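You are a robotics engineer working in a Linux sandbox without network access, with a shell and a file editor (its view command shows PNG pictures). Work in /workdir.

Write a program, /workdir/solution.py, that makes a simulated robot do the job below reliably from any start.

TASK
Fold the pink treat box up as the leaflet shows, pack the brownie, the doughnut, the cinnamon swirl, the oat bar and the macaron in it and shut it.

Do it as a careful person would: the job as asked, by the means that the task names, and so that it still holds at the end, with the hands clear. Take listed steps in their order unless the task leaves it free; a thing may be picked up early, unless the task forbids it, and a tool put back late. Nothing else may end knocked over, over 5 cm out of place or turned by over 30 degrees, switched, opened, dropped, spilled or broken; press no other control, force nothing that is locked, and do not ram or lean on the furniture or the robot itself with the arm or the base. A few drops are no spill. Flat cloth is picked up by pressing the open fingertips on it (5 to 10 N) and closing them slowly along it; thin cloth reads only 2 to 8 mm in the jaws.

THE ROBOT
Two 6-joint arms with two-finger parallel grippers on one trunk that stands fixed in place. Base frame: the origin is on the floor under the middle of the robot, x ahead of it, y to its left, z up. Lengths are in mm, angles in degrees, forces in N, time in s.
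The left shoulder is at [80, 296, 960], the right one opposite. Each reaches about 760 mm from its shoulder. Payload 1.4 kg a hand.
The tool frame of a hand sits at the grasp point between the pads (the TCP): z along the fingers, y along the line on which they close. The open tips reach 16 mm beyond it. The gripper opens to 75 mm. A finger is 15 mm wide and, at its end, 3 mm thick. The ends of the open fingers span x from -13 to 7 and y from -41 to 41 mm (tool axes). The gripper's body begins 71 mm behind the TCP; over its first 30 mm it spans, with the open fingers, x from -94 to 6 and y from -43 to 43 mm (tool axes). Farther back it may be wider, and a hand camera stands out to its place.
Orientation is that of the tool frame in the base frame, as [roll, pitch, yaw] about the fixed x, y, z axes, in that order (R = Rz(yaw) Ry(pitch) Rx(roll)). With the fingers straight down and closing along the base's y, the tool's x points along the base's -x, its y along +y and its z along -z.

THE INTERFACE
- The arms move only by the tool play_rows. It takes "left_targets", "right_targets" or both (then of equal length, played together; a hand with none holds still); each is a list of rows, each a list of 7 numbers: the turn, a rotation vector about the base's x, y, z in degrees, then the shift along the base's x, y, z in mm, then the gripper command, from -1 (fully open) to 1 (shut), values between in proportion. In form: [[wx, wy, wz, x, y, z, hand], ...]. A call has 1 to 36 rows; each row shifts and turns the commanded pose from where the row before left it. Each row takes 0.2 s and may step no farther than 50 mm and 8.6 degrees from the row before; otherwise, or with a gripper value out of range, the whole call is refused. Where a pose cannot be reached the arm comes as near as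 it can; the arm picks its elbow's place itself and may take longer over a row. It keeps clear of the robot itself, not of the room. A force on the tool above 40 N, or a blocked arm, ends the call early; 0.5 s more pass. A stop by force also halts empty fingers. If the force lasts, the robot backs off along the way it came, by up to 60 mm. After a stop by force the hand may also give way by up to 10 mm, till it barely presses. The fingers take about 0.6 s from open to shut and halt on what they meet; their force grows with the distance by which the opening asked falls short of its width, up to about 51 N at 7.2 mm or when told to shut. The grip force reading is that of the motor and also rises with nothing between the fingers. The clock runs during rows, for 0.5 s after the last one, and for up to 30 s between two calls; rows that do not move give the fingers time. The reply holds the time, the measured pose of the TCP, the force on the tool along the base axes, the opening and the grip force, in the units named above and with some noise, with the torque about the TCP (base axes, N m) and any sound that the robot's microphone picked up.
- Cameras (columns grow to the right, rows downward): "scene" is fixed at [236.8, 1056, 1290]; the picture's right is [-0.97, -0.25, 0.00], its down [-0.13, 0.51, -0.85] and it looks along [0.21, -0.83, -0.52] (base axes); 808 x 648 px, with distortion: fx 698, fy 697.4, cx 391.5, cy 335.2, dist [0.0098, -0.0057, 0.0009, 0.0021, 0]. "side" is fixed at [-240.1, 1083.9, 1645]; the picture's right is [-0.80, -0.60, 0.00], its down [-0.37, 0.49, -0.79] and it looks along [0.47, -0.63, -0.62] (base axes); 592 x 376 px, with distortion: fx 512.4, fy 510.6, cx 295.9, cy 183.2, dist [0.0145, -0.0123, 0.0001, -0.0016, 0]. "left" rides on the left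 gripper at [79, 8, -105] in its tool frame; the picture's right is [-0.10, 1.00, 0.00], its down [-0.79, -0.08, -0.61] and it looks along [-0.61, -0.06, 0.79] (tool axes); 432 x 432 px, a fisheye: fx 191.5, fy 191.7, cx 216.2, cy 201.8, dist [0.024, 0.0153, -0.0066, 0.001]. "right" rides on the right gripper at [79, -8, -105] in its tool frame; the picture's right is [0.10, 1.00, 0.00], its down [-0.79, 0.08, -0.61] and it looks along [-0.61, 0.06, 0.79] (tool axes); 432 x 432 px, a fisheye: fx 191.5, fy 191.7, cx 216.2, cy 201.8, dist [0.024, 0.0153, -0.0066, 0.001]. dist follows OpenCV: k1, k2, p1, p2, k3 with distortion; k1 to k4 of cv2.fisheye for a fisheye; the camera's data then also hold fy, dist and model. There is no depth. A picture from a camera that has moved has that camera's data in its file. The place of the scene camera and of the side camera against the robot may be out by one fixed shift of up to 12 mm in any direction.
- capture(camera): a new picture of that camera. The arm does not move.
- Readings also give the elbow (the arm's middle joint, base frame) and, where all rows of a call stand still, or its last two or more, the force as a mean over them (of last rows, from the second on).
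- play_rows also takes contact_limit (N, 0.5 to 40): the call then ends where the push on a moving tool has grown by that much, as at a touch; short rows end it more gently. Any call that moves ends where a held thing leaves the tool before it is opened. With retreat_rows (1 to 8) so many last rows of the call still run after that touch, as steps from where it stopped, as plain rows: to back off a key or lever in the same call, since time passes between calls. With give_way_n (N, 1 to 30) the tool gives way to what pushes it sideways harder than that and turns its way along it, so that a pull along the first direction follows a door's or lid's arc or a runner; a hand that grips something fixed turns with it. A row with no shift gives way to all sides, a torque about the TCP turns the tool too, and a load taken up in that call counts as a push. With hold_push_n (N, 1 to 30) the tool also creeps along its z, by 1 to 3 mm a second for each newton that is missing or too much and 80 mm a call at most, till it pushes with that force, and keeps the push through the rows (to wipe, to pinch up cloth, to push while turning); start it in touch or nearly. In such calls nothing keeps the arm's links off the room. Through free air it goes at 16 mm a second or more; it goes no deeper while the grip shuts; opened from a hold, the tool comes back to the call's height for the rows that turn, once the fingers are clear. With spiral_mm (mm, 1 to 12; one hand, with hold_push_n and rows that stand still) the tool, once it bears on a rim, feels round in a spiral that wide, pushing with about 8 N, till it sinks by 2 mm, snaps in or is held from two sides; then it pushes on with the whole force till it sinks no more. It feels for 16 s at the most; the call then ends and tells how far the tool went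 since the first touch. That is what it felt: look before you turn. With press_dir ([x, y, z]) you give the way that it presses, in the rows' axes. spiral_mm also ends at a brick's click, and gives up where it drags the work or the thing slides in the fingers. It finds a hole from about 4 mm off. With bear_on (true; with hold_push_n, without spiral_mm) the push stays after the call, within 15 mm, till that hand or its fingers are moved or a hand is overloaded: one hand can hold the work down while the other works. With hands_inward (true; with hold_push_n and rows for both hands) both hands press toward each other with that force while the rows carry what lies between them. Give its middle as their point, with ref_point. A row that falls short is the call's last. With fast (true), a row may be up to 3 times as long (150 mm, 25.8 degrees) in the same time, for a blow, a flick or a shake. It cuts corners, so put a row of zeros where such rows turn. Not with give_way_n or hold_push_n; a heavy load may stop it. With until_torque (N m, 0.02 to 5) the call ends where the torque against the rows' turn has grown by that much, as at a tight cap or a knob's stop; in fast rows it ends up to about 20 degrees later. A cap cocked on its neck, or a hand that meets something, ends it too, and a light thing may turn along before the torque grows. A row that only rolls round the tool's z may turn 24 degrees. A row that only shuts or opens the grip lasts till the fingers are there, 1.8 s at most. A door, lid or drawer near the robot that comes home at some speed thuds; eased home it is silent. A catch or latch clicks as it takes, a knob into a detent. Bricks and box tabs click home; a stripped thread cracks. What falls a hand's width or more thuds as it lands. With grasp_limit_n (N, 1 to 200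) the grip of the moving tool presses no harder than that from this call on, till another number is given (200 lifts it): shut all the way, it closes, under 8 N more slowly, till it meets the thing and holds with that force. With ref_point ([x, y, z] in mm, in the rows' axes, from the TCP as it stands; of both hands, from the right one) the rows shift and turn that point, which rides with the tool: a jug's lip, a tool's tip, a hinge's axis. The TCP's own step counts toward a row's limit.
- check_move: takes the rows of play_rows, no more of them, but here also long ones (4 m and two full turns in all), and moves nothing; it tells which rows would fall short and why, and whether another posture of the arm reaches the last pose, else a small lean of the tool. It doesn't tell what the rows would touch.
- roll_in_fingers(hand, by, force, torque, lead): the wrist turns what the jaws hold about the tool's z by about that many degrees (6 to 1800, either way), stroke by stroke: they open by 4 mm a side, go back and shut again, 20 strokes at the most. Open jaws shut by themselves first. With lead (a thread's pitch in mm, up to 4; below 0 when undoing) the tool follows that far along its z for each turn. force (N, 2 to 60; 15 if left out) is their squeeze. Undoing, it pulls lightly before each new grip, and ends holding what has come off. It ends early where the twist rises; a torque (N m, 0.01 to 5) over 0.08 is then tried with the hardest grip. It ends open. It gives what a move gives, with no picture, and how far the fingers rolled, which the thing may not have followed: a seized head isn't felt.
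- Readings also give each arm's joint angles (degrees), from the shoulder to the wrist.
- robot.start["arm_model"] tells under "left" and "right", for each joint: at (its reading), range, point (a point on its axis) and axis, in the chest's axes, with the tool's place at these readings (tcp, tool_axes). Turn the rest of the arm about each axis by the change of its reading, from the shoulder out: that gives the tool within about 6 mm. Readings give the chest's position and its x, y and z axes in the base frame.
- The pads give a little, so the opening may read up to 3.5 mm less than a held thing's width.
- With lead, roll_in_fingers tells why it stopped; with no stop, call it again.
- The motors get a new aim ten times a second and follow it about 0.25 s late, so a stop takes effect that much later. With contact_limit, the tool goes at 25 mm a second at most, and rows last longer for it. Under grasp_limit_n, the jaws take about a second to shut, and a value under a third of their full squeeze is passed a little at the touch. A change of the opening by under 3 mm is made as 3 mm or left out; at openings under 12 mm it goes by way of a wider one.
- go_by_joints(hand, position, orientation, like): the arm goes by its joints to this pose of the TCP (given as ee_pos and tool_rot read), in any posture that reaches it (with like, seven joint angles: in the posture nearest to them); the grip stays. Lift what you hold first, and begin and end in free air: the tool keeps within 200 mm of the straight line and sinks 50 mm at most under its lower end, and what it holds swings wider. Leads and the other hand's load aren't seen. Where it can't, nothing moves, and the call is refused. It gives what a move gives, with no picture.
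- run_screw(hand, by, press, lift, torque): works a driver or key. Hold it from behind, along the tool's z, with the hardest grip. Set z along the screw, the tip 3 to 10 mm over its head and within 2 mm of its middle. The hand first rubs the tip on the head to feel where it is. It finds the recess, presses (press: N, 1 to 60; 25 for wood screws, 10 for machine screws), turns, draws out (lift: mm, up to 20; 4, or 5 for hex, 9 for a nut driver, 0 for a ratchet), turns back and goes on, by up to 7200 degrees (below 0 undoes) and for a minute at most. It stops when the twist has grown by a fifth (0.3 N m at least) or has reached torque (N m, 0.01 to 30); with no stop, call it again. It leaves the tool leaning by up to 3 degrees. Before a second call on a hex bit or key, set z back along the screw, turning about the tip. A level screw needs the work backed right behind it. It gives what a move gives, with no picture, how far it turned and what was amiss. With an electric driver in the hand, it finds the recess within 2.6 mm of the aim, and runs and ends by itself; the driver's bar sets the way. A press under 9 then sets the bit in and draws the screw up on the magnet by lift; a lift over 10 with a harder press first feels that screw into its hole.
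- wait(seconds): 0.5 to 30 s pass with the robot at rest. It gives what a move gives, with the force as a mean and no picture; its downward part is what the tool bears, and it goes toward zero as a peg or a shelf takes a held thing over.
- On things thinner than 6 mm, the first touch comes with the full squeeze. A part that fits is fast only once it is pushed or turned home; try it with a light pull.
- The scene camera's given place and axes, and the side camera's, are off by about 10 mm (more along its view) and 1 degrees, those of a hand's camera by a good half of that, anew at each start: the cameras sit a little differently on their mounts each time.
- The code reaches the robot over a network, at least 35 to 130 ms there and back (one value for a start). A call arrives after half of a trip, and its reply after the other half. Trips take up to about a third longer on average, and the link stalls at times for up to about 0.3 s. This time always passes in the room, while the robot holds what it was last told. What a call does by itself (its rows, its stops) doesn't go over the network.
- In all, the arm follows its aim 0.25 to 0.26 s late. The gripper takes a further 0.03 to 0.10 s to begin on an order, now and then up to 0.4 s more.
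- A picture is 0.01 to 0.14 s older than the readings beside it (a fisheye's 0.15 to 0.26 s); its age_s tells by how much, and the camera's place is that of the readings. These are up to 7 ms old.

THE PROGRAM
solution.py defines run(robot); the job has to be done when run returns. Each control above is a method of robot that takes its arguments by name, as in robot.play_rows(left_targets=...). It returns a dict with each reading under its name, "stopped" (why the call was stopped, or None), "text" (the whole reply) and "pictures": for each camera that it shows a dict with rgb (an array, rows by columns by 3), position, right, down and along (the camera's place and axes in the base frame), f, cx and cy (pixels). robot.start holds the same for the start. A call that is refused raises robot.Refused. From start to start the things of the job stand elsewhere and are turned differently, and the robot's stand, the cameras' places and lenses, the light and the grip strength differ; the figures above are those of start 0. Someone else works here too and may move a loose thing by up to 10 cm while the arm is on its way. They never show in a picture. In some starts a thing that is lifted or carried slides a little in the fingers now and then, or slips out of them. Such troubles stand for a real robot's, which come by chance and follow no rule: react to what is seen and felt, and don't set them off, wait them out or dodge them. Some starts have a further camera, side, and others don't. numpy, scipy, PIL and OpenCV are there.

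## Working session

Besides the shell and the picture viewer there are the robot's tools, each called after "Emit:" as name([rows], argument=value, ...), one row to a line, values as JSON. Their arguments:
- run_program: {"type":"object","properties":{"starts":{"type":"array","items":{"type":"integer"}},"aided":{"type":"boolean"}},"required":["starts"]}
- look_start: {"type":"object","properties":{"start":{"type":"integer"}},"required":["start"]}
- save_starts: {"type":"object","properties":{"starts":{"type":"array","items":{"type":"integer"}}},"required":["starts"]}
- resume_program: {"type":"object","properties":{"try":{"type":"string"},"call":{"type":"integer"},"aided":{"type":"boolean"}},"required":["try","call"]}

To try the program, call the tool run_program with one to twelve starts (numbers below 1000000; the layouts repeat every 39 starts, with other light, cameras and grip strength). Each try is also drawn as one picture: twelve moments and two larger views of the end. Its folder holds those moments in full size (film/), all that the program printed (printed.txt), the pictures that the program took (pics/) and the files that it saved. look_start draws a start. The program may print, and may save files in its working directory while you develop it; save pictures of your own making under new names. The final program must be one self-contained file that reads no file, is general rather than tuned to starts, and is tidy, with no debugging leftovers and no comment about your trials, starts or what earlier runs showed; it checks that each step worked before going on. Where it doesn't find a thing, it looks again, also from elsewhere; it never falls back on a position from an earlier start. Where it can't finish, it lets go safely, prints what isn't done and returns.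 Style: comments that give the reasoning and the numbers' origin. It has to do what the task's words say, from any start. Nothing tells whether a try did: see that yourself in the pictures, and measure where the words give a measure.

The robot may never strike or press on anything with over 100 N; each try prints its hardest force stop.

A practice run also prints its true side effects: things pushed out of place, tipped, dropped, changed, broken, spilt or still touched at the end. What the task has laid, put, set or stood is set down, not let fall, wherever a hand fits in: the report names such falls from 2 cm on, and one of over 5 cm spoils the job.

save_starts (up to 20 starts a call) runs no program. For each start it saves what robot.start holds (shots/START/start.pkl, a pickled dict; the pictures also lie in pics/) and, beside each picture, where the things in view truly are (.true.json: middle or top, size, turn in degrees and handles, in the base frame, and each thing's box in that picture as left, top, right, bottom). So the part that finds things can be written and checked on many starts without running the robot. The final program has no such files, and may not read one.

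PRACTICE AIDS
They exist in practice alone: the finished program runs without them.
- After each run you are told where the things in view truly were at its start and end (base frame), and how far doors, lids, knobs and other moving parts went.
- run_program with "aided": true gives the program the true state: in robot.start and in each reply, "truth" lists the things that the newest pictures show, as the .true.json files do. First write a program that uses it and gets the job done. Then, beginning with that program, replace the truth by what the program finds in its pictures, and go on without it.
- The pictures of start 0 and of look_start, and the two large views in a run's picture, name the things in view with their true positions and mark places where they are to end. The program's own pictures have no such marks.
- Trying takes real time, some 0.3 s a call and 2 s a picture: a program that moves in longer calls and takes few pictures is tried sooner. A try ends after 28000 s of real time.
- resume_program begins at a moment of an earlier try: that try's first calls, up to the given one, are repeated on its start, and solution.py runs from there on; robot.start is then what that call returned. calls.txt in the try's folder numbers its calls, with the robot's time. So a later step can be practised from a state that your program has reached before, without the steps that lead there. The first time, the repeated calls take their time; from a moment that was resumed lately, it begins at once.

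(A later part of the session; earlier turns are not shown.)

```bash
cd /workdir && cat dev/fold3.py dev/exp_click.py
```

```text
from calib import *
L='left'; R='right'
sd=lambda d:np.sin(np.radians(d)); cd=lambda d:np.cos(np.radians(d))
gap=lambda b,h=L: b.r[h+'_finger_gap']
KQ=np.radians(V(400,380,420,15,14.3,11))
def load(T,pt,F,h=L):
    q=ik(h,T)[0]; return fk(h,q+jac(h,q,pt)[:3].T@F*.0573/KQ)[0]
def relocate(b,h=L): b.B=level(b.now(h)@inv(seen(b,h)))
def way(b,pts,h=L,**kw): return b.tpath([{h:(T,G(g))} for T,g in pts],**kw)
class Hinge:
    def __init__(s,b,az,p,sg,hand=L): s.b=b; s.h=pose(turn(EZ,az),V(*p,0)); s.s=sg; s.hand=hand; s.tz=b.TZ[hand]
    def pin(s,g): return V(0,s.s*(g/2+1),s.tz)
    def out(s,g): return V(0,-s.s*g/2,s.tz)
    def T(s,phi,u,z,pt,cant=0): return s.b.B@s.h@at(turn(EY,-phi)@turn(EX,cant)@ori(90*s.s),(u,0,z),pt)
    def P(s,phi,u,z,pt,fz,fu=0): return load(s.T(phi,u,z-.2*fz,pt),pt,(s.b.B@s.h)[:3,:3]@V(fu,0,-fz),s.hand)
    def where(s,pt): return app(inv(s.b.B@s.h)@s.b.now(s.hand),pt)
    def say(s,tag):
        b=s.b; h=s.hand; g=gap(b,h); M=(b.B@s.h)[:3,:3].T
        log(f"{b.r['time']:.0f} {tag}: pin{s.where(s.pin(g))} out{s.where(s.out(g))[::2]} F{(M@b.r[h+'_ft_force'])[::2]} g{g}/{b.r[h+'_gripper_force']}",b.state())
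def hinge(b,az,p,keys,hand=L):
    Hs=[Hinge(b,az,p,s,hand) for s in (1,-1)]
    m=[min(ik(hand,H.T(k[0],k[1],k[2],TIP,*k[3:]))[1] for k in keys) for H in Hs]
    if max(m)<5: log('margins',np.array(m))
    return Hs[int(np.argmax(m))]
def hover(h,T,z):
    """tips straight above, at height z, leaning no more than the reach needs"""
    p=app(T,TIP); p[2]=max(p[2],740+z); v=T[:3,2]; az=np.degrees(np.arctan2(*(p-MOUNT[h])[1::-1]))
    U=turn(np.cross(v,-EZ)+1e-9,np.degrees(np.arccos(np.clip(-v[2],-1,1))))@T[:3,:3]
    c=[at(turn(V(sd(az),-cd(az),0),l)@turn(EZ,y)@U,p) for l in range(0,61,5) for y in (0,-8,8,-16,16,-30,30)]
    return next((T for T in c if ik(h,T)[1]>9),max(c,key=lambda T:ik(h,T)[1]))
def travel(b,T,g,h=L,z=80):
    A=b.aim(h); up=hover(h,A,z); pts=[]
    Q=[ik(h,X)[0] for X in (A,up,hover(h,T,z),T)]
    for i,(q0,q1) in enumerate(zip(Q,Q[1:])):
        n=int(np.abs(q1-q0).max()/7.5)+1; p0,p1=(app(fk(h,q)[0],TIP) for q in (q0,q1))
        for k in np.arange(1,n+1)/n:
            X=fk(h,q0+(q1-q0)*k)[0]; d=p0+(p1-p0)*k-app(X,TIP)
            X=pose(p=d if i!=1 else (0,0,max(0,d[2])))@X
            pts.append((fk(h,np.clip(ik(h,X)[0],np.minimum(LO+4,Q[3]),np.maximum(HI-4,Q[3])))[0],g if i else gap(b,h)))
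    way(b,pts,h,step=45,dstep=8.4,grasp_limit_n=200)
def letgo(b,H,phi):
    g=gap(b); c,_,z=H.where(H.pin(g)); z=max(3,z); g1=min(g+8,75); g2=min(g+20,75)
    way(b,[(H.P(phi,c,z,H.pin(g),4),g+3),(H.P(phi,c,z,H.pin(g1),2),g1),(H.T(phi,c,z+1,H.pin(g1+6)),g1+6),(H.T(phi,c-3,z+5,H.pin(g2)),g2),(H.T(phi,c-5,z+12,H.pin(g2)),g2)],step=12); H.say('let go')
def stroke(b,H,W,top,n,f=18,clear=5):
    g=min(75,W+5+clear); o=H.out(g)
    travel(b,H.T(-6,W+clear,25,o),g,z=H.clear); relocate(b); H.clear=30
    way(b,[(H.T(-6,W+clear,4,o),g),(H.T(-6,W+clear,-.7,o),g),(H.T(-6,W-6,-.7,o),g)],step=6)
    u=H.where(o)[0]; b.B=b.B@H.h@pose(p=(min(0,u-W+.5),0,0))@inv(H.h)
    way(b,[(H.P(-3.5,W-1,0,o,f*k,-3),g) for k in (.3,.7,1)],step=6)
    c=H.where(H.pin(g))[0]
    way(b,[(H.P(-2.5,c+3,3,H.pin(g-3),f,-3),g-25)]*3,dstep=2,grasp_limit_n=n); H.say('bite')
    p=H.pin(gap(b)); c=H.where(p)[0]
    way(b,[(H.P(x,c,3,p,f*(1-max(0,x-30)/50),-3),g-25) for x in np.arange(0,top+1,3.5)],dstep=5); H.say('top')
    letgo(b,H,top)
def lift(b,H,W,n):
    H.clear=80; stroke(b,H,W,32,15)
    for i in range(2):
        stroke(b,H,W,46,20)
        if angles(b)[n]>17: break
def pinch(b,H,W,th,phi=0):
    z=5; g=W*cd(th)+14; d=W*sd(th)+1.5-z
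    way(b,[(H.T(phi,W*cd(th)+7,z+14,H.out(g)),g)],step=30); relocate(b)
    way(b,[(H.T(phi,W*cd(th)+7,z,H.out(g)),g)]+[(H.T(phi,W*cd(th)+7,z,H.out(g)),0)]*3,grasp_limit_n=25); H.say('nip')
    for t in (th+10,th+25,65,90):
        k=(d*cd(t-phi)+3)/sd(t-phi)
        way(b,[(H.T(phi,W*cd(t)+1.5,W*sd(t)+1.5-d-3,H.out(k)),0)],step=8)
    H.say('up'); return d+3
FLAPS={'IW':(-90,(0,-139),51.5),'RS':(0,(96.5,0),53.5),'LS':(180,(-96.5,0),53.5),'RW':(0,(92,215),45),'FL':(90,(0,280),44),'LW':(180,(-92,215),45)}
def flap(b,n):
    az,p,W=FLAPS[n]; log('==',n)
    return hinge(b,az,p,[(-6,25,25),(46,15,22),(47,-25,25),(0,0,45)]),W
def drag(b,n,x,y,yaw):
    sx=1 if n=='RS' else -1; A=angles(b); B1=pose(turn(EZ,yaw),V(x,y,740))
    def Tl(s,up=0): return frames(A)[n]@at(np.c_[V(0,s,0),np.cross(V(-sx,0,0),V(0,s,0)),V(-sx,0,0)],(sx*(150-25+up),0,1.5),V(-3,0,b.TZ[L]))
    m=[min(ik(L,B@Tl(s))[1] for B in (b.B,B1)) for s in (1,-1)]; s=(1,-1)[int(np.argmax(m))]; log('drag',np.array(m))
    travel(b,b.B@Tl(s,40),40); relocate(b)
    way(b,[(b.B@Tl(s),40)]+[(b.B@Tl(s),0)]*2,grasp_limit_n=25)
    D=inv(b.B)@B1; a=rotvec(D[:3,:3])[2]
    way(b,[(b.B@pose(turn(EZ,a*k),D[:3,3]*k)@Tl(s),0) for k in np.linspace(0,1,10)]+[(B1@Tl(s),40)]*2+[(B1@Tl(s,40),40)],grasp_limit_n=25); log(b.state()); relocate(b)
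def touch(b,h=L,p=(0,0)):
    az=np.degrees(np.arctan2(*(app(b.B,V(*p,0))-MOUNT[h])[1::-1])); M=inv(b.B)[:3,:3]@ori(az,0 if h==L else 12,az)
    travel(b,b.B@at(M,(*p,25)),0,h); relocate(b,h); way(b,[(b.B@at(M,(*p,z)),0) for z in (8,4,1,-1)],h)
    S=seen(b,h); log('tip',h,app(S,V(7,0,16))[2]-3+16,app(S,V(-13,0,16))[2]-3+16,b.r[h+'_ft_force'],app(inv(b.B)@b.now(h),TIP)[2]-3+16)
def start(robot,k):
    b=CBot(robot,CAL[k]); b.TZ={L:16,R:16}; b.cap('scene'); b.B=b.box(); return b
def cant(b,H,phi):
    C=(0,5,-5,10,-10,15,-15,20,-20,25,-25,30,-30); return max(C,key=lambda c:min(5,ik(H.hand,H.T(phi,-10,60,TIP,c))[1]))
e2=lambda a:V(cd(a),sd(a))
FLAPS['WT']=(-90,(0,-132.3),58.2)
def ear(b,n,top=155,f=10,hold=4):
    sx=1 if n[0]=='R' else -1; sy=1 if n[1]=='B' else -1; A=angles(b); S=n[0]+'S'
    def T(e,s,up=0,side=84):
        F=frames({S:84,n:e})[n]; M=np.c_[V(0,s,0),np.cross(V(-sx,0,0),V(0,s,0)),V(-sx,0,0)]
        return b.B@pose(p=(sx*40*(cd(side)-cd(84)),0,0))@F@at(M,(sx*(148.5-24+up),sy*(75.7+(51 if s*sy>0 else 40)),1.5),V(-3,0,b.TZ[L]))
    m=[min(ik(L,T(e,s))[1] for e in np.linspace(0,top,12)) for s in (1,-1)]; s=(1,-1)[int(np.argmax(m))]; log('==',n,np.array(m))
    travel(b,T(A.get(n,0),s,40,A[S]),40); relocate(b); A=angles(b); e0=A.get(n,0)
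    way(b,[(T(e0,s,0,A[S]),40)]+[(T(e0,s),0)]*5,grasp_limit_n=30)
    way(b,[(load(T(x,s),V(0,0,0),V(0,0,-np.interp(x,[20,90],[7,f]))),0) for x in np.linspace(e0,top,21)]+[(load(T(top,s),V(0,0,0),V(0,0,-f)),0)]*(5*hold),dstep=8.4); log(b.state())
    way(b,[(T(x,s),0) for x in np.linspace(top,88,9)]+[(T(88,s),30)]*2+[(T(88,s,35),30)],dstep=8.4); log(b.state())
def pin_base(b,p=(0,8),f=18):
    M=ori(0,25,-90)
    travel(b,b.B@at(M,(*p,40)),0); relocate(b)
    way(b,[(b.B@at(M,(*p,8)),0)]+[(load(b.B@at(M,(*p,3-.2*f*k)),TIP,V(0,0,-f*k)),0) for k in (0,.25,.5,.75,1)],step=12); b.rep('pin','l')
def front3(b,L1=60):
    H=hinge(b,-90,(0,-79),[(-35,120,5),(-35,-20,75),(0,0,15,20)],R); p=H.pin(0)
    travel(b,H.T(-35,125,40,p),0,R); relocate(b,R)
    way(b,[(H.T(-35,u,z,p),0) for u,z in ((122,7),(101,7),(92,22),(68,32))],R,step=10); H.say('under')
    way(b,[(H.T(-35,*(r*e2(a)+(0,1.5)),p),0) for a,r in ((35,74),(45,74),(55,75),(65,82),(75,90),(85,96),(92,98))],R); H.say('arc')
    for th,ab,r,phi,g in [(75,135,43,-30,0),(75,155,41,-20,20),(78,175,39,-10,60),(82,195,37,0,70)]:
        u,z=L1*e2(th)+(r+60-L1)*e2(ab)+(0,1.5)
        way(b,[(H.T(phi,u,z,H.pin(g),cant(b,H,phi)),g)],R,step=6,dstep=4); H.say(f'roll {ab} {u:.0f},{z:.0f}')
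    for i in range(14):
        g=gap(b,R); u,_,z=H.where(H.pin(g)); ab=180+np.degrees(np.arctan2(60-z,-u-2))
        if ab>242: break
        u,z=V(-2,60)+38*e2(ab+2); g=min(70,-u+25)
        way(b,[(load(H.T(0,u,z,H.pin(g),cant(b,H,0)),H.pin(g),(b.B@H.h)[:3,:3]@V(-sd(ab)*.4,0,cd(ab))*20,R),g)]*10,R,step=6,dstep=4); H.say(f'press {ab:.0f}')
    b.cap('scene')
    for z,g in [(22,28),(17,18),(17,8),(17,0)]:
        way(b,[(H.T(0,3-g/2-3*(g<10),z,TIP,cant(b,H,0)),g)]*6,R,step=6,dstep=4); H.say(f'shut {g}')
    b.cap('scene'); b.cap('left')
    way(b,[(H.T(0,-3,17,TIP,cant(b,H,0)),50)]*3+[(H.T(-10,-3,75,TIP,cant(b,H,0)),50)],R); H.say('off'); b.cap('scene')
def away(b):
    H=hinge(b,-90,(0,-79),[(-35,120,5),(-35,-20,75),(0,0,15,20)],R); c=cant(b,H,0)
    way(b,[(H.T(0,u,z,H.pin(75),c),75) for u,z in ((-30,35),(-38,55),(-32,75),(-20,95),(-10,125))],R,step=12); H.say('off')
    travel(b,at(ori(0),(330,-200,900)),75,R,130)
def overfold(b,H,W,d,top,phi=0,hold=6):
    pt=V(0,0,H.tz+W-d); c=H.where(pt)[0]
    way(b,[(H.T(x,c,1.5,pt),0) for x in np.linspace(phi,top-90,9)]); H.say('over')
    if hold: b.take(b.robot.wait(seconds=hold))
    way(b,[(H.T(x,c,2,pt),0) for x in np.linspace(top-90,-3,8)]+[(H.T(-3,c,2,pt),40)]*2+[(H.T(-3,c,35,pt),40)],dstep=8.4,grasp_limit_n=200); H.say('free')
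def side(b,n):
    H,W=flap(b,n); lift(b,H,W,n)
    d=pinch(b,H,W,angles(b)[n]); overfold(b,H,W,d,136)
def stroke2(b,H,W,top,n,f=20,g=75):
    o=H.out(g)
    travel(b,H.T(-6,W+5,25,o),g,z=H.clear); relocate(b); H.clear=30
    way(b,[(H.T(-6,W+5,4,o),g),(H.T(-6,W+5,-.7,o),g),(H.T(-6,W-6,-.7,o),g)],step=6)
    u=H.where(o)[0]; b.B=b.B@H.h@pose(p=(min(0,u-W+.5),0,0))@inv(H.h)
    way(b,[(H.P(-3.5,W-1,0,o,f*k,-3),g) for k in (.3,.7,1)],step=6)
    c=H.where(H.pin(g))[0]
    way(b,[(H.P(-2.5,c+1,3,H.pin(g-3),f,-6),g-25)]*3,dstep=2,grasp_limit_n=n); H.say('bite')
    p=H.pin(gap(b)); c=H.where(p)[0]
    way(b,[(H.P(x,c,3,p,f*(1-max(0,x-30)/50),-6),g-25) for x in np.arange(0,top+1,3.5)],dstep=5); H.say('top')
    letgo(b,H,top)
def toppress(b,X=85):
    H=hinge(b,-90,(0,-79),[(-35,120,5),(-35,-20,75),(0,0,15,20)],R); c=cant(b,H,0)
    way(b,[(H.T(0,-3,20,TIP,c),10.5)]*4,R); H.say('loose')
    M=turn(EY,15)@ori(-90,18,-90); p=V(-3,0,16)
    travel(b,b.B@at(M,(X,-74,75),p),0,L,90); relocate(b)
    for z,f in ((62,0),(59,4),(58,8),(57,12),(56,16),(55,20),(54,24),(53,28)):
        way(b,[(load(b.B@at(M,(X,-74,z),p),p,V(0,0,-f)),0)]*5,step=8); b.say(f'top {f}',L,b.B,p)
    b.cap('scene')
    way(b,[(b.B@at(M,(X,-74,80),p),0)]*3,step=8); H.say('off')
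    for g in (14,20,30): way(b,[(H.T(0,-3,20,TIP,c),g)]*3,R); H.say('open')
    b.cap('scene'); b.cap('right')
def palm(b):
    H=hinge(b,-90,(-55,-79),[(-35,120,5),(-35,-20,75),(0,0,15,20)],R); c=15; s=1
    way(b,[(H.T(0,-3,18,TIP,c),14)]*3+[(H.T(0,-3,18,TIP,c),0)]*3,R,step=8)
    b.by(L,(0,20,40)); b.by(L,(0,150,100)); relocate(b,R); H.say('slid')
    B0=b.B; T=inv(B0)@b.aim(R); Bk=lambda k:pose(p=(0,-110*k,0))@B0@pose(turn(EZ,-25*k))
    way(b,[(Bk(k)@T,0) for k in np.linspace(0,1,12)],R); b.cap('scene'); relocate(b,R); H.say('moved')
    way(b,[(H.T(0,-3,15,TIP,x),11) for x in np.linspace(c,0,6)],R); H.say('upright')
    for c,z in ((-13,12),(-15,12),(-17,11),(-18,9),(-19,7),(-20,5),(-21,3),(-22,1),(-23,-1),(-24,-3),(-25,-5)):
        way(b,[(H.T(0,-3,z,TIP,s*c),11)]*4,R,step=6,dstep=4); H.say(f'cant {c} {np.array(b.r["right_ft_torque"])} {rotvec((inv(H.T(0,0,0,TIP))@b.now(R))[:3,:3])}')
        if b.r['right_ft_force'][2]>29: break
    b.cap('scene'); b.take(b.robot.wait(seconds=3)); H.say('held')
    way(b,[(H.T(0,-3,18,TIP,-15*s),11)]+[(H.T(0,-3,18,TIP,-15*s),25)]*3,R); H.say('open'); b.cap('scene')
def start(robot,k=None):
    b=CBot(robot,None); b.TZ={L:16,R:16}; p=b.cap('scene'); b.B=b.box()
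    k=min(CAL,key=lambda k:np.abs(np.array(pickle.load(open(f'/workdir/shots/{k}/start.pkl','rb'))['pictures']['scene']['position'])-p['position']).sum()); b.off=CAL[k]; log('start',k); return b
def push_over(b,H,W,th,top,lean,f=16,hold=4):
    """pin behind the hinge, the other pad pushes the flap's edge over"""
    c=W*cd(th)+8-75; p=H.pin(75)
    way(b,[(H.T(0,c,25,p),75)]); relocate(b)
    way(b,[(H.T(1,c,8,p),75)]+[(H.P(2,c,3,p,f*k),75) for k in (0,.4,.7,1)],step=12); H.say('pin')
    c=H.where(p)[0]
    def st(a):
        phi=2+(lean-2)*min(1,(a-th)/(min(top,110)-th)); g=min(75,(W*e2(a)+1.5*e2(a-90)-(c,1.5))@e2(phi)-1-3)
        return H.P(phi,c,3,H.pin(g),f),g
    for A in np.linspace(th,top,18).reshape(3,6): way(b,[st(a) for a in A],grasp_limit_n=18); H.say(f'push {A[-1]:.0f}')
    b.take(b.robot.wait(seconds=hold)); b.cap('scene')
    way(b,[(H.P(x,c,3,p,f*k),75) for x,k in zip(np.linspace(lean,0,12),np.linspace(.5,0,12))]+[(H.T(0,c,15,p),75)]); H.say('rest')
def inner(b):
    H,W=flap(b,'IW'); lift(b,H,W,'IW')
    d=pinch(b,H,W,angles(b)['IW']); overfold(b,H,W,d,150)
def fwall(b):
    H=hinge(b,-90,(-10,-79),[(-6,25,25),(55,0,3)]); H.clear=90; log('== FW')
    stroke(b,H,62,46,20,clear=10); push_over(b,H,61,angles(b)['FW'],94,40)
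def roll(b,X=-40):
    H=hinge(b,-90,(X,-79),[(0,0,100),(0,0,15,-25)]); log('== roll')
    travel(b,H.T(0,0,115,H.pin(75)),75,L,110); relocate(b)
    A=angles(b); u,_,z=app(inv(H.h)@frames(A)['IW'],V(0,-139-42,0)); log(u,z)
    way(b,[(H.T(0,u,z+5,H.pin(75)),75)],step=8)
    for k in (.33,.66,1): way(b,[(H.T(0,*(V(u,z)*(1-k)+k*V(-44,56)),H.pin(75)),75)],step=6); H.say(f'on {k}')
    relocate(b)
    for i in range(10):
        g=gap(b); u,_,z=H.where(H.pin(g)); ab=180+np.degrees(np.arctan2(60-z,-u-2))
        if ab>238: break
        u,z=V(-2,60)+38*e2(ab+2); g=-u+8
        way(b,[(load(H.T(0,u,z,H.pin(g)),H.pin(g),(b.B@H.h)[:3,:3]@V(-sd(ab)*.2,0,cd(ab))*20),g)]*8,step=6,dstep=4); H.say(f'press {ab:.0f}')
    way(b,[(H.T(0,3-g/2,z,TIP),g) for z,g in [(22,24),(18,18),(15,12),(15,11),(15,11)]]); H.say('shut'); b.cap('scene')
    palmpress(b,H)
def palmpress(b,H):
    for c,z in ((-13,12),(-16,12),(-18,9),(-19,7),(-20,5),(-21,3),(-22,1),(-23,-1),(-24,-3),(-25,-5)):
        way(b,[(H.T(0,-3,z,TIP,c),11)]*4,step=6,dstep=4); H.say(f'cant {c} {np.array(b.r["left_ft_torque"])}')
        if b.r['left_ft_force'][2]>28: break
    b.cap('scene'); b.take(b.robot.wait(seconds=3)); H.say('held')
    way(b,[(H.T(0,-3,15,TIP,-10),11)]+[(H.T(0,-3,15,TIP,-10),25)]*3); H.say('open'); b.cap('scene')
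def roll(b,X=-53,dl=5):
    H=hinge(b,-90,(X,-79),[(0,0,100),(0,0,15,-25)]); log('== roll')
    def T(fw,ab,g=56,up=0,f=0,du=0):
        pt=V(0,-H.s*g/2,H.tz-11+up); u,z=60*e2(fw)+(du,1.5)-1.5*e2(ab)
        return H.P(ab-180+dl,u,z,pt,f)
    A=angles(b); fw=A['FW']; ab=fw+A['WT']+A['IW']
    travel(b,T(fw,ab,up=30),75,L,110); relocate(b)
    way(b,[(T(fw,ab),75)]+[(T(fw,ab),0)]*5,step=10,grasp_limit_n=20); H.say('grip')
    for x in (((fw+63)/2,(ab+167)/2,0,-2),(63,167,0,-5),(72,178,1,-8),(80,186,3,-9),(84,189,14,-9),(90,189,14,-13),(90,180,14,-14),(90,168,14,-14)):
        way(b,[(T(*x[:2],f=x[2],du=x[3]),0)],step=6,dstep=5); H.say(f'carry {x[0]:.0f}')
    relocate(b); b.cap('scene'); H.say('there')
    for ab in (178,190,200):
        way(b,[(T(90,ab,f=14,du=-6),0)]*2,step=6,dstep=4); H.say(f'tilt {ab}')
    for phi,z in ((12,40),(0,35),(0,30),(0,25),(0,20),(0,16),(0,14)):
        g=max(9,gap(b)-8); way(b,[(H.P(phi,0,56,V(0,-H.s*g/2,H.tz-(56-z)/cd(phi)),6),0)]*2,step=6,dstep=4); H.say(f'down {z}')
    b.cap('scene'); palmpress(b,H)
def down(b,H):
    for z in (46,41,36,30,24,18,14):
        g=np.sqrt(54.6**2-min(45,48-z)**2); g=min(g,gap(b))
        way(b,[(H.P(0,2,z,H.out(g),16),0)]*6,step=4,dstep=4,grasp_limit_n=24); H.say(f'down {z}')
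    for g in np.linspace(gap(b),10,5)[1:]:
        way(b,[(H.P(0,1,12,H.out(g),4),g)]*5,step=6,grasp_limit_n=200); H.say(f'shut {g:.0f}')
    b.cap('scene'); palmpress(b,H)
def flatten(b,H,W,th,top,c,r,f=16,hold=6):
    p=H.pin(75)
    way(b,[(H.T(0,0,W+15,TIP),75),(H.T(0,c,W+15,p),75)]); relocate(b)
    way(b,[(H.T(1,c,8,p),75)]+[(H.P(2,c,3,p,f*k),75) for k in (0,.4,.7,1)],step=12); H.say('pin')
    c=H.where(p)[0]
    def st(a):
        tip=r*e2(a)+1.5*e2(a-90)-(c,1.5); edge=tip+(W-r)*e2(a); phi=np.degrees(np.arctan2(tip[1],tip[0]))*min(1,.1+(a-th)/40)
        g=min(75,min(tip@e2(phi),edge@e2(phi))-2)
        return load(H.P(phi,c,3,H.pin(g),f),H.out(g),V(0,0,min(0,7*cd(a)))),g
    for A in np.linspace(th,top,24).reshape(4,6): way(b,[st(a) for a in A],grasp_limit_n=18); H.say(f'push {A[-1]:.0f}')
    b.take(b.robot.wait(seconds=hold)); b.cap('scene')
    way(b,[st(a) for a in np.linspace(top,75,16)]+[(H.P(2,c,3,p,f*k),75) for k in (.6,.3,0)]+[(H.T(0,c,W+15,p),75)]); H.say('rest')
def crease(b,n,over,top,c,r):
    H,W=flap(b,n); lift(b,H,W,n)
    d=pinch(b,H,W,angles(b)[n]); overfold(b,H,W,d,over,hold=2); b.cap('scene'); b.cap(L)
    flatten(b,H,W,angles(b)[n],top,c,r)
def slide(b,x,y,yaw,X=-40):
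    H=hinge(b,-90,(X,-75.7),[(0,0,100),(0,0,30)]); B0=b.B
    travel(b,H.T(0,0,75,TIP),35,L,85); relocate(b); B0=b.B
    way(b,[(H.T(0,0,30,TIP),35)]+[(H.T(0,0,30,TIP),0)]*4,grasp_limit_n=30)
    D=inv(B0)@pose(turn(EZ,yaw),V(x,y,740)); a=rotvec(D[:3,:3])[2]; T=inv(B0)@H.T(0,0,30,TIP)
    way(b,[(B0@pose(turn(EZ,a*k),D[:3,3]*k)@T,0) for k in np.linspace(0,1,12)]); b.B=B0@D; H.say('slid'); return H
import sys; sys.path.insert(0,'/workdir/dev')
from fold3 import *
def run(robot):
    b=start(robot); relocate(b)
    H=hinge(b,-90,(-53,-79),[(0,0,100),(0,0,15,-25)]); H.say('now')
    P=V(-95,0,-60); M=(b.B@H.h)[:3,:3]
    def T(f,fu=0,phi=0): return load(load(H.T(phi,-3,11-.2*f,TIP,-16),P,V(0,0,-f)),TIP,M@V(fu,0,0))
    for f in (0,8,16,22): way(b,[(T(f),11)]*4,step=6,dstep=4); H.say(f'f {f}')
    for fu in (2,4,6): way(b,[(T(22,fu),11)]*8,step=6,dstep=4); H.say(f'fu {fu}')
    for i in range(2): way(b,[(T(22,6),11)]*25,step=6,dstep=4); H.say(f'hold')
    for fu in (3,0,3,0): way(b,[(T(24,fu),11)]*8,step=6,dstep=4); H.say(f'24 fu {fu}')
    for f in (26,28,30,32): way(b,[(T(f,3),11)]*8,step=6,dstep=4); H.say(f'f {f}')
    b.cap('scene')
    way(b,[(H.T(0,-3,15,TIP,-10),11)]+[(H.T(0,-3,15,TIP,-10),20)]*3); H.say('open'); b.cap('scene'); b.save()
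```

```bash
cd /workdir && cat dev/pack.py
```

```text
from fold3 import *
TREATS={'cinnamon swirl':((27,),22,(52,38)),'doughnut':((26,),23,(-53,38)),'macaron':((21.5,),24,(-1,44)),'oat bar':((37.5,20),22,(34,-22)),'brownie':((25,25),28,(-45,-22))}
PAD=V(-3,0,6)
def finger_points(g):
    P=[(x,s*(g/2+t),16-h) for h in range(0,81,8) for s in (1,-1) for t in (0,np.interp(h,[0,26,45,70],[3,7,13,22])) for x in np.linspace(7,-np.interp(h,[0,25,45,60,70],[12,26,42,62,94]),5)]
    return np.array(P+[(x,y,-71) for x in (-94,-44,6) for y in (-43,0,43)]+[(x,y,-85) for x in (60,95) for y in (-25,25)])
def solid(P,half,height):
    d=np.c_[np.hypot(P[:,0],P[:,1])-half[0] if len(half)==1 else np.abs(P[:,:2])-half,P[:,2]-height]
    return (np.linalg.norm(np.maximum(d,0),axis=1)+np.minimum(d.max(1),0)).min()
def rim(P):
    d=np.c_[np.minimum(95-np.abs(P[:,0]),72.5-np.abs(P[:,1]-1.7)),P[:,2]-57]
    return (np.linalg.norm(np.maximum(d,0),axis=1)+np.minimum(d.max(1),0)).min()
def plan(n,S,B):
    half,hg,slot=TREATS[n]; w=2*half[-1]; step={1:15,2:90 if half[0]==half[-1] else 180}[len(half)]
    others=[(inv(S[k]),*TREATS[k][:2]) for k in S if k!=n]; best=None
    for h in MOUNT:
        for lean in (-8,0,12,22,30,38,46):
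            g=at(ori(0,lean,0),(0,0,3.5+10*(cd(lean)+abs(sd(lean)))),PAD); out=[]
            for base,F,box in ((S[n],finger_points(min(75,w+20)),0),(B@pose(p=(*slot,3)),finger_points(w+7),1)):
                c=[]
                for yaw in range(0,360,step):
                    T=base@pose(turn(EZ,yaw))@g; m=min(ik(h,pose(p=(0,0,z))@T)[1] for z in (0,70))
                    if m<2 or min(body(h,T),body(h,up(T,70)))<3: continue
                    P=app(T,F); cl=min([solid(app(I,P),a,z) for I,a,z in others]+[rim(app(inv(B),P))+3 if box else 99])
                    c.append((min(cl,10)+min(m,12)/3,cl,m,T))
                if c: out.append(max(c,key=lambda x:x[0]))
            if len(out)==2:
                s=min(out[0][0],out[1][0])-abs(lean-22)/10-3*(h==L)
                if best is None or s>best[0]: best=(s,h,lean,*out)
    return best
def up(T,z): return pose(p=(0,0,z))@T
HOME={L:at(ori(0),(300,430,960)),R:at(ori(0),(300,-400,930))}
def pack(b):
    last=L; travel(b,HOME[R],75,R,130)
    for n,(half,hg,slot) in TREATS.items():
        b.cap('scene'); b.B=b.box()
        S={k:pose(turn(EZ,b.truth[k]['yaw']),np.array(b.truth[k]['centre'])-(0,0,TREATS[k][1]/2)) for k in TREATS}
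        if S[n][2,3]<748: continue
        s,h,lean,(_,c0,m0,A),(_,c1,m1,Z)=plan(n,S,b.B); w=2*half[-1]; g=min(75,w+20); log('==',n,h,lean,V(c0,m0,c1,m1))
        if h!=last: travel(b,HOME[last],75,last,130); last=h
        travel(b,up(A,65),g,h,85); b.cap(h)
        way(b,[(up(A,15),g),(A,g),(A,g)],h,step=15); way(b,[(A,0)]*6,h,grasp_limit_n=4); b.say('grip',h,S[n],PAD)
        way(b,[(up(A,60),0)],h,step=15); b.cap(h)
        q0,q1=(ik(h,T)[0] for T in (up(A,60),up(Z,68))); p0,p1=(app(T,PAD) for T in (up(A,60),up(Z,68))); k=np.linspace(0,1,int(max(abs(q1-q0).max()/7,np.linalg.norm(p1-p0)/30))+2)
        way(b,[(at(fk(h,q0+(q1-q0)*t)[0][:3,:3],p0+(p1-p0)*t,PAD),0) for t in k],h,step=35,dstep=8.4); b.say('over',h,b.B,PAD)
        Z=inv(b.B)@Z; relocate(b,h); Z=b.B@Z
        way(b,[(up(Z,z),0) for z in (68,12,5,0,-1)],h,step=15); b.say('down',h,b.B,PAD)
        way(b,[(Z,w+7)]*3+[(pose(p=-30*Z[:3,2]*0+(0,0,75))@Z,w+7)],h,step=15); b.cap(h)
        log(n,app(inv(b.box()),b.truth[n]['centre']),b.truth[n]['yaw'])
    if last==R: travel(b,HOME[R],75,R,130)
def tip(b,top=72):
    best=[]
    for X in (-55,):
      for s in (1,-1):
        for c in (0,10,20,30,40):
            H=Hinge(b,-90,(X,79),s); T=H.T(0,154.7,28,TIP,c); A=b.B@H.h@pose(p=(0,0,1.5))
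            best.append((min(15,*[ik(L,A@pose(turn(EY,-a))@inv(A)@T)[1] for a in np.linspace(0,top,7)])-c/20,X,s,c))
    m,X,s,c=max(best); log('== tip',m,X,s,c); H=Hinge(b,-90,(X,79),s)
    def T(a,z=14): A=b.B@H.h@pose(p=(0,0,1.5)); return A@pose(turn(EY,-a))@inv(A)@H.T(0,154.7,z,TIP,c)
    travel(b,T(0,75),35,L,85); relocate(b)
    way(b,[(T(0),35)]+[(T(0),0)]*5,grasp_limit_n=40); H.say('grip')
    for A in np.linspace(0,top,15).reshape(3,5): way(b,[(T(a),0) for a in A]); H.say(f'tip {A[-1]:.0f}')
    b.cap('scene'); b.take(b.robot.wait(seconds=4))
    way(b,[(T(a),0) for a in np.linspace(top,0,15)]+[(T(0),35)]*3+[(T(0,80),35)]); H.say('rest'); b.cap('scene')

def shut(b):
    H=hinge(b,90,(0,79),[(-20,150,70),(-20,10,180),(25,-30,150),(0,-130,56)]); A=angles(b); log('== shut')
    def corner(bw,lid): return V(0,1.5)+53.2*e2(bw)+149.3*e2(bw+lid)+1.5*e2(bw+lid-90)
    def T(bw,lid,phi,d,off=0): return H.T(phi,*(corner(bw,lid)-d*e2(phi+90)+(np.interp(d,[0,26,45,70],[3,7,13,22])+off)*e2(phi)),TIP)
    bw=A['BW']; travel(b,T(bw,0,-15,40,15),0,L,190); relocate(b)
    for X in np.linspace(0,1,12).reshape(3,4): way(b,[(T(bw+(90-bw)*k,0,-15,40-22*k),0) for k in X],step=15); H.say('raise')
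    b.cap('scene')
    way(b,[(T(90,0,phi,18),0) for phi in np.linspace(-15,25,7)]); H.say('wedge')
    for X in np.linspace(0,1,12).reshape(4,3): way(b,[(T(90,45*k,25,18+30*k),0) for k in X],step=15); H.say('break'); b.cap(L)
    b.cap('scene')
    for lid in (50,55,60,65,70,75,80,85,90,92):
        k=(lid-45)/45; way(b,[(H.T(25-25*k,*(V(0,54.7)+(100+25*k)*e2(90+lid)+3*e2(lid)),TIP),0)],step=8); H.say(f'lid {lid}')
        if b.r['left_ft_force'][2]>12: break
    b.cap('scene'); b.cap(L); b.take(b.robot.wait(seconds=3))
    b.by(L,(0,0,15)); H.say('up'); b.by(L,(0,0,60)); H.say('up'); b.cap('scene'); b.cap(L)

def body(h,T):
    c=app(T,V(79,0,-105)); P=app(T,[(x,y,-60) for x in (0,-85) for y in (-55,55)])
    return min(np.hypot(max(0,c[0]-158),max(0,c[2]-832))-36,np.hypot(*(c-MOUNT[h])[:2])-95,(P[:,0]-178+.6*np.maximum(0,P[:,2]-875)).min())
def shut(b):
    M=ori(90,45,90); p=V(-12,0,16); S=lambda d,z: b.B@at(M,(0,-80.5-d,z),p)
    travel(b,S(15,40),60,R,90); relocate(b,R); way(b,[(S(0,35),60)],R)
    H=hinge(b,90,(0,79),[(-20,150,70),(-40,10,160),(-40,0,100),(0,-130,56)]); A=angles(b); log('== shut')
    def T(bw,phi,d,off=0): return H.T(phi,*(V(0,1.5)+202.5*e2(bw)+1.5*e2(bw-90)-d*e2(phi+90)+(np.interp(d,[0,26,45,70],[3,7,13,22])+off)*e2(phi)),TIP)
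    def U(lid,r,phi,off=0): return H.T(phi,*(V(0,54.7)+r*e2(90+lid)+(3+off)*e2(lid)),TIP)
    bw=A['BW']; travel(b,T(bw,-20,40,40),0,L,165); relocate(b)
    way(b,[(T(bw+(75-bw)*k,-20-20*k,40-10*k),0) for k in np.linspace(0,1,10)]+[(U(0,115,-40),0)],step=20); H.say('raise')
    way(b,[(U(x,115-x,-40),0) for x in (5,10,15,20,25,30)]); H.say('break'); b.cap(L)
    way(b,[(U(15,r,-40),0) for r in (80,60,40)],step=12); H.say('low'); relocate(b); b.cap('scene')
    for lid,r in ((25,40),(35,40),(45,42),(55,46),(65,52),(72,60),(78,70),(84,80),(90,90)):
        way(b,[(U(lid,r,-40+lid*.3,-2),0)],step=8); H.say(f'lid {lid}'); b.cap(L)
        if b.r['left_ft_force'][2]>12: break
    b.by(R,(0,-40,40)); travel(b,HOME[R],75,R,130)
    way(b,[(U(88,135,0),0)],step=10); H.say('front')
    for f in (4,8,12,16): way(b,[(load(U(90,135,0),TIP,V(0,0,-f)),0)]*4); H.say(f'press {f}')
    b.cap('scene'); b.cap(L); b.take(b.robot.wait(seconds=3))
    way(b,[(U(84,135,0),0)],step=8); H.say('up'); b.by(L,(0,0,60)); H.say('up'); b.cap('scene'); b.cap(L)
def reseat(b):
    H=hinge(b,-90,(0,-73),[(0,0,100),(0,0,55)])
    travel(b,H.T(0,0,75,TIP),0,L,85); relocate(b); H.say('reseat')
    for f in (0,12,24,32,32): way(b,[(H.P(0,0,58,TIP,f),0)]*7,step=8); H.say(f'f {f}')
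    way(b,[(H.T(0,0,80,TIP),0)]); H.say('off')
def shut(b):
    M=ori(90,45,90); p=V(-12,0,16); S=lambda d,z: b.B@at(M,(0,-80.5-d,z),p)
    travel(b,S(15,40),60,R,90); relocate(b,R); way(b,[(S(0,35),60)],R); BR=b.B
    H=hinge(b,90,(0,79),[(-20,150,70),(-40,10,160),(-40,0,100),(0,-130,56)]); A=angles(b); log('== shut')
    def T(bw,phi,d,off=0): return H.T(phi,*(V(0,1.5)+202.5*e2(bw)+1.5*e2(bw-90)-d*e2(phi+90)+(np.interp(d,[0,26,45,70],[3,7,13,22])+off)*e2(phi)),TIP)
    def U(lid,r,phi,off=0): return H.T(phi,*(V(0,54.7)+r*e2(90+lid)+(3+off)*e2(lid)),TIP)
    bw=A['BW']; travel(b,T(bw,-20,40,40),0,L,165); relocate(b)
    way(b,[(T(bw+(75-bw)*k,-20-20*k,40-10*k),0) for k in np.linspace(0,1,10)]+[(U(0,115,-40),0)],step=20); H.say('raise')
    way(b,[(U(x,115-x,-40),0) for x in (5,10,15,20,25,30)]); H.say('break')
    way(b,[(U(15,r,-40),0) for r in (80,60,40)],step=12); H.say('low')
    way(b,[(U(lid,r,-40,-2),0) for lid,r in ((25,40),(35,40),(45,40),(52,40))],step=8); H.say('lid 52'); b.cap('scene')
    BL=b.B; b.B=BR; F=Hinge(b,-90,(0,79),1,R); f2=lambda a:V(sd(a),cd(a))
    def fork(lid,fl,d=25,up=0,c=-20):
        k=V(-2,54.7)+147.8*f2(lid); a=k-25*f2(lid)+1.5*f2(lid-90); z=k+d*f2(lid+fl)+1.5*f2(lid+fl-90)
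        g=np.linalg.norm(z-a); return F.T(np.degrees(np.arctan2(*(z-a)[::-1])),*(z+(0,up)),F.out(g)+V(-9,0,0),cant),g
    m,F.s,cant=max((min(20,*[ik(R,Hinge(b,-90,(0,79),s,R).T(phi,u,z,TIP,c))[1] for phi,u,z in ((5,120,165),(-35,140,70),(0,120,56))])-abs(c)/5,s,c) for s in (1,-1) for c in (0,10,20,30)); log(m,F.s,cant)
    b.by(R,(0,-60,60)); way(b,[(F.T(-10,220,150,TIP,cant),45),fork(52,54,up=25)],R); b.cap(R); b.cap('scene')
    way(b,[fork(x,54) for x in (52,56,60,64)],R,step=8); F.say('caught'); b.cap(R); b.cap('scene')
    b.B=BL; way(b,[(H.T(-40,20,85,TIP),0),(H.T(-15,12,30,TIP),0),(H.T(-15,6,30,TIP),0)]); H.say('stop'); b.B=BR
    for fl in ((60,67,74),(81,88,95),(102,109,116)): way(b,[fork(64,x) for x in fl],R,step=6); F.say(f'fl {fl[-1]}')
    b.cap(R); b.cap('scene')
    for lid,fl,d in ((68,113,25),(72,109,25),(76,104,23),(79,98,19),(81,94,16)): way(b,[fork(lid,fl,d)]*2,R,step=6); F.say(f'lid {lid}')
    b.cap(R); b.cap('scene')
    for lid,phi in ((81,-20),(82,0),(86,8),(89,8),(90.5,8)): way(b,[(F.T(phi,*(V(-2,56.2)+120*f2(lid)),F.pin(25)+V(-9,0,0),cant),25)]*2,R,step=6); F.say(f'home {lid}')
    b.take(b.robot.wait(seconds=3)); b.by(R,(0,0,12)); F.say('up'); b.by(R,(0,0,70)); b.take(b.robot.wait(seconds=10)); b.cap(R); b.cap('scene'); F.say('end')
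f2=lambda a:V(sd(a),cd(a))
def shut(b):
    H=hinge(b,90,(0,79),[(-20,150,70),(-40,10,160),(-40,0,100),(0,-130,56)]); A=angles(b); log('== shut')
    F=Hinge(b,-90,(0,79),1,R); cant=20; pr=V(-10,0,16)
    def T(bw,phi,d,off=0): return H.T(phi,*(V(0,1.5)+202.5*e2(bw)+1.5*e2(bw-90)-d*e2(phi+90)+(np.interp(d,[0,26,45,70],[3,7,13,22])+off)*e2(phi)),TIP)
    def U(lid,r,phi,f=0,t=0): return load(H.T(phi,*(V(0,54.7)+r*e2(90+lid)+3*e2(lid)),TIP),TIP,b.B[:3,:3]@V(0,*(-f*e2(lid)+t*e2(90+lid))))
    bw=A['BW']; travel(b,T(bw,-20,40,40),0,L,165); BL=b.B
    travel(b,F.T(-45,185,40,pr,cant),0,R,90); relocate(b,R); way(b,[(F.T(-45,160,35,pr,cant),0)],R); log(BL[:3,3],b.B[:3,3]); b.B=BL
    way(b,[(T(bw+(75-bw)*k,-20-20*k,40-10*k),0) for k in np.linspace(0,1,10)]+[(U(0,115,-40),0),(U(0,70,-40,1.5),0)],step=20); H.say('raise')
    b.B=b.B@pose(p=(0,-6,0))
    for X in np.linspace(5,60,12).reshape(4,3): way(b,[(U(x,70+x*.7,-40+x/6,2.5-x/50,.5),0) for x in X],step=12); H.say(f'lid {X[-1]:.0f}')
    b.cap('scene'); b.cap(R)
    way(b,[(U(60,r,-30,150/r),0) for r in np.linspace(110,35,8)],step=12); H.say('back'); BL=b.B
    way(b,[(F.T(-45,215,45,pr,cant),0),(F.T(-45,215,100,pr,cant),0),(F.T(-40,180,130,pr,cant),0)],R); b.cap('scene'); relocate(b,R); BR=b.B; F.say('hover'); log(BR[:3,3])
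    lam=60
    for i in range(3):
        e=66-angles(b)['LID']
        if abs(e)<2: break
        lam+=e*.8; b.B=BL; way(b,[(U(lam,35,-30,4.3),0)]*2); b.cap(R); H.say('trim')
    lid=angles(b)['LID']; b.B=BR
    def Q(lid,fl,d,f=0): return load(F.T(-40,*(V(-2,54.7)+147.8*f2(lid)+d*f2(lid+fl)+3*f2(lid+fl-90)),pr,cant),pr,b.B[:3,:3]@V(0,f*sd(lid+fl-90),-f*cd(lid+fl-90)),R)
    way(b,[(Q(lid,30,32),0)],R)
    for X in np.linspace(50,178-lid,12).reshape(4,3): way(b,[(Q(lid,x,32-(x-50)/8,(x-50)/14),0) for x in X],R,step=8); F.say(f'fl {X[-1]:.0f}')
    b.cap(R); b.cap('scene')
    for x in np.linspace(lid,79,5)[1:]:
        b.B=BR; q=Q(x,178-x,24-(x-lid)/3,4.3); b.B=BL
        b.tpath([{R:(q,1),L:(U(lam+x-lid,35,-30,7),1)}]*2,step=8); b.B=BR; F.say(f'in {x:.0f}')
    b.cap(R); b.cap('scene')
    way(b,[(F.T(-40,175,75,pr,cant),0),(F.T(-40,175,110,pr,cant),0)],R); F.say('out'); b.cap(R)
    b.by(L,(0,40,60)); F.say('left off'); b.cap('scene')
    for x in (70,80,85,88,90,91): way(b,[(F.T(-30,*(V(-2,57)+125*f2(x)),pr,cant),0)]*2,R,step=10); F.say(f'home {x}')
    b.take(b.robot.wait(seconds=3)); b.by(R,(0,0,12)); F.say('up'); b.by(R,(0,0,70)); b.take(b.robot.wait(seconds=10)); b.cap(R); b.cap('scene'); F.say('end')
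def tuck(b):
    H=hinge(b,90,(0,79),[(-20,150,70),(-40,10,160),(-40,0,100),(0,-130,56)]); F=Hinge(b,-90,(10,79),1,R); cant=28; pr=V(-10,0,16)
    def U(lid,r,phi,f=0,t=0): return load(H.T(phi,*(V(0,54.7)+r*e2(90+lid)+3*e2(lid)),TIP),TIP,b.B[:3,:3]@V(0,*(-f*e2(lid)+t*e2(90+lid))))
    def Q(phi,v,z,f=0): return load(F.T(phi,v,z,pr,cant),pr,b.B[:3,:3]@V(0,f,0),R)
    lid=angles(b)['LID']; v,z=V(0,54.7)+147.8*f2(lid)+44*f2(lid+54)
    way(b,[(Q(-10,v+30,z),0),(Q(5,v+15,z-12),0)],R); relocate(b,R)
    for k in np.linspace(0,1,7): way(b,[(Q(5-30*k,v+6+(141-v-6)*k,z-12+(63-z+12)*k**.7,3.5*k),0)],R,step=8); F.say(f'fl {k:.1f}')
    way(b,[(Q(-28,141,48,3.5),0)]*2,R,step=8); F.say('dip'); b.cap(R); b.cap('scene')
    for x,r in ((62,50),(64,65),(68,70),(72,72),(76,74),(80,76),(83,78)): way(b,[(U(x,r,-30,4),0)]*2,step=8); F.say(f'in {x}')
    b.cap(R); b.cap('scene')
    way(b,[(Q(-35,155,70,1),0),(Q(-35,190,110),0)],R,step=12); F.say('out'); b.cap(R)
    travel(b,HOME[R],0,R,130)
    for x,r in ((83,100),(85,120),(88,120),(90,120),(91,120)): way(b,[(U(x,r,-10,3),0)]*2,step=10); H.say(f'home {x}')
    b.take(b.robot.wait(seconds=3)); b.by(L,(0,0,12)); H.say('up'); b.by(L,(0,0,70)); b.take(b.robot.wait(seconds=10)); b.cap(L); b.cap('scene'); H.say('end')
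```

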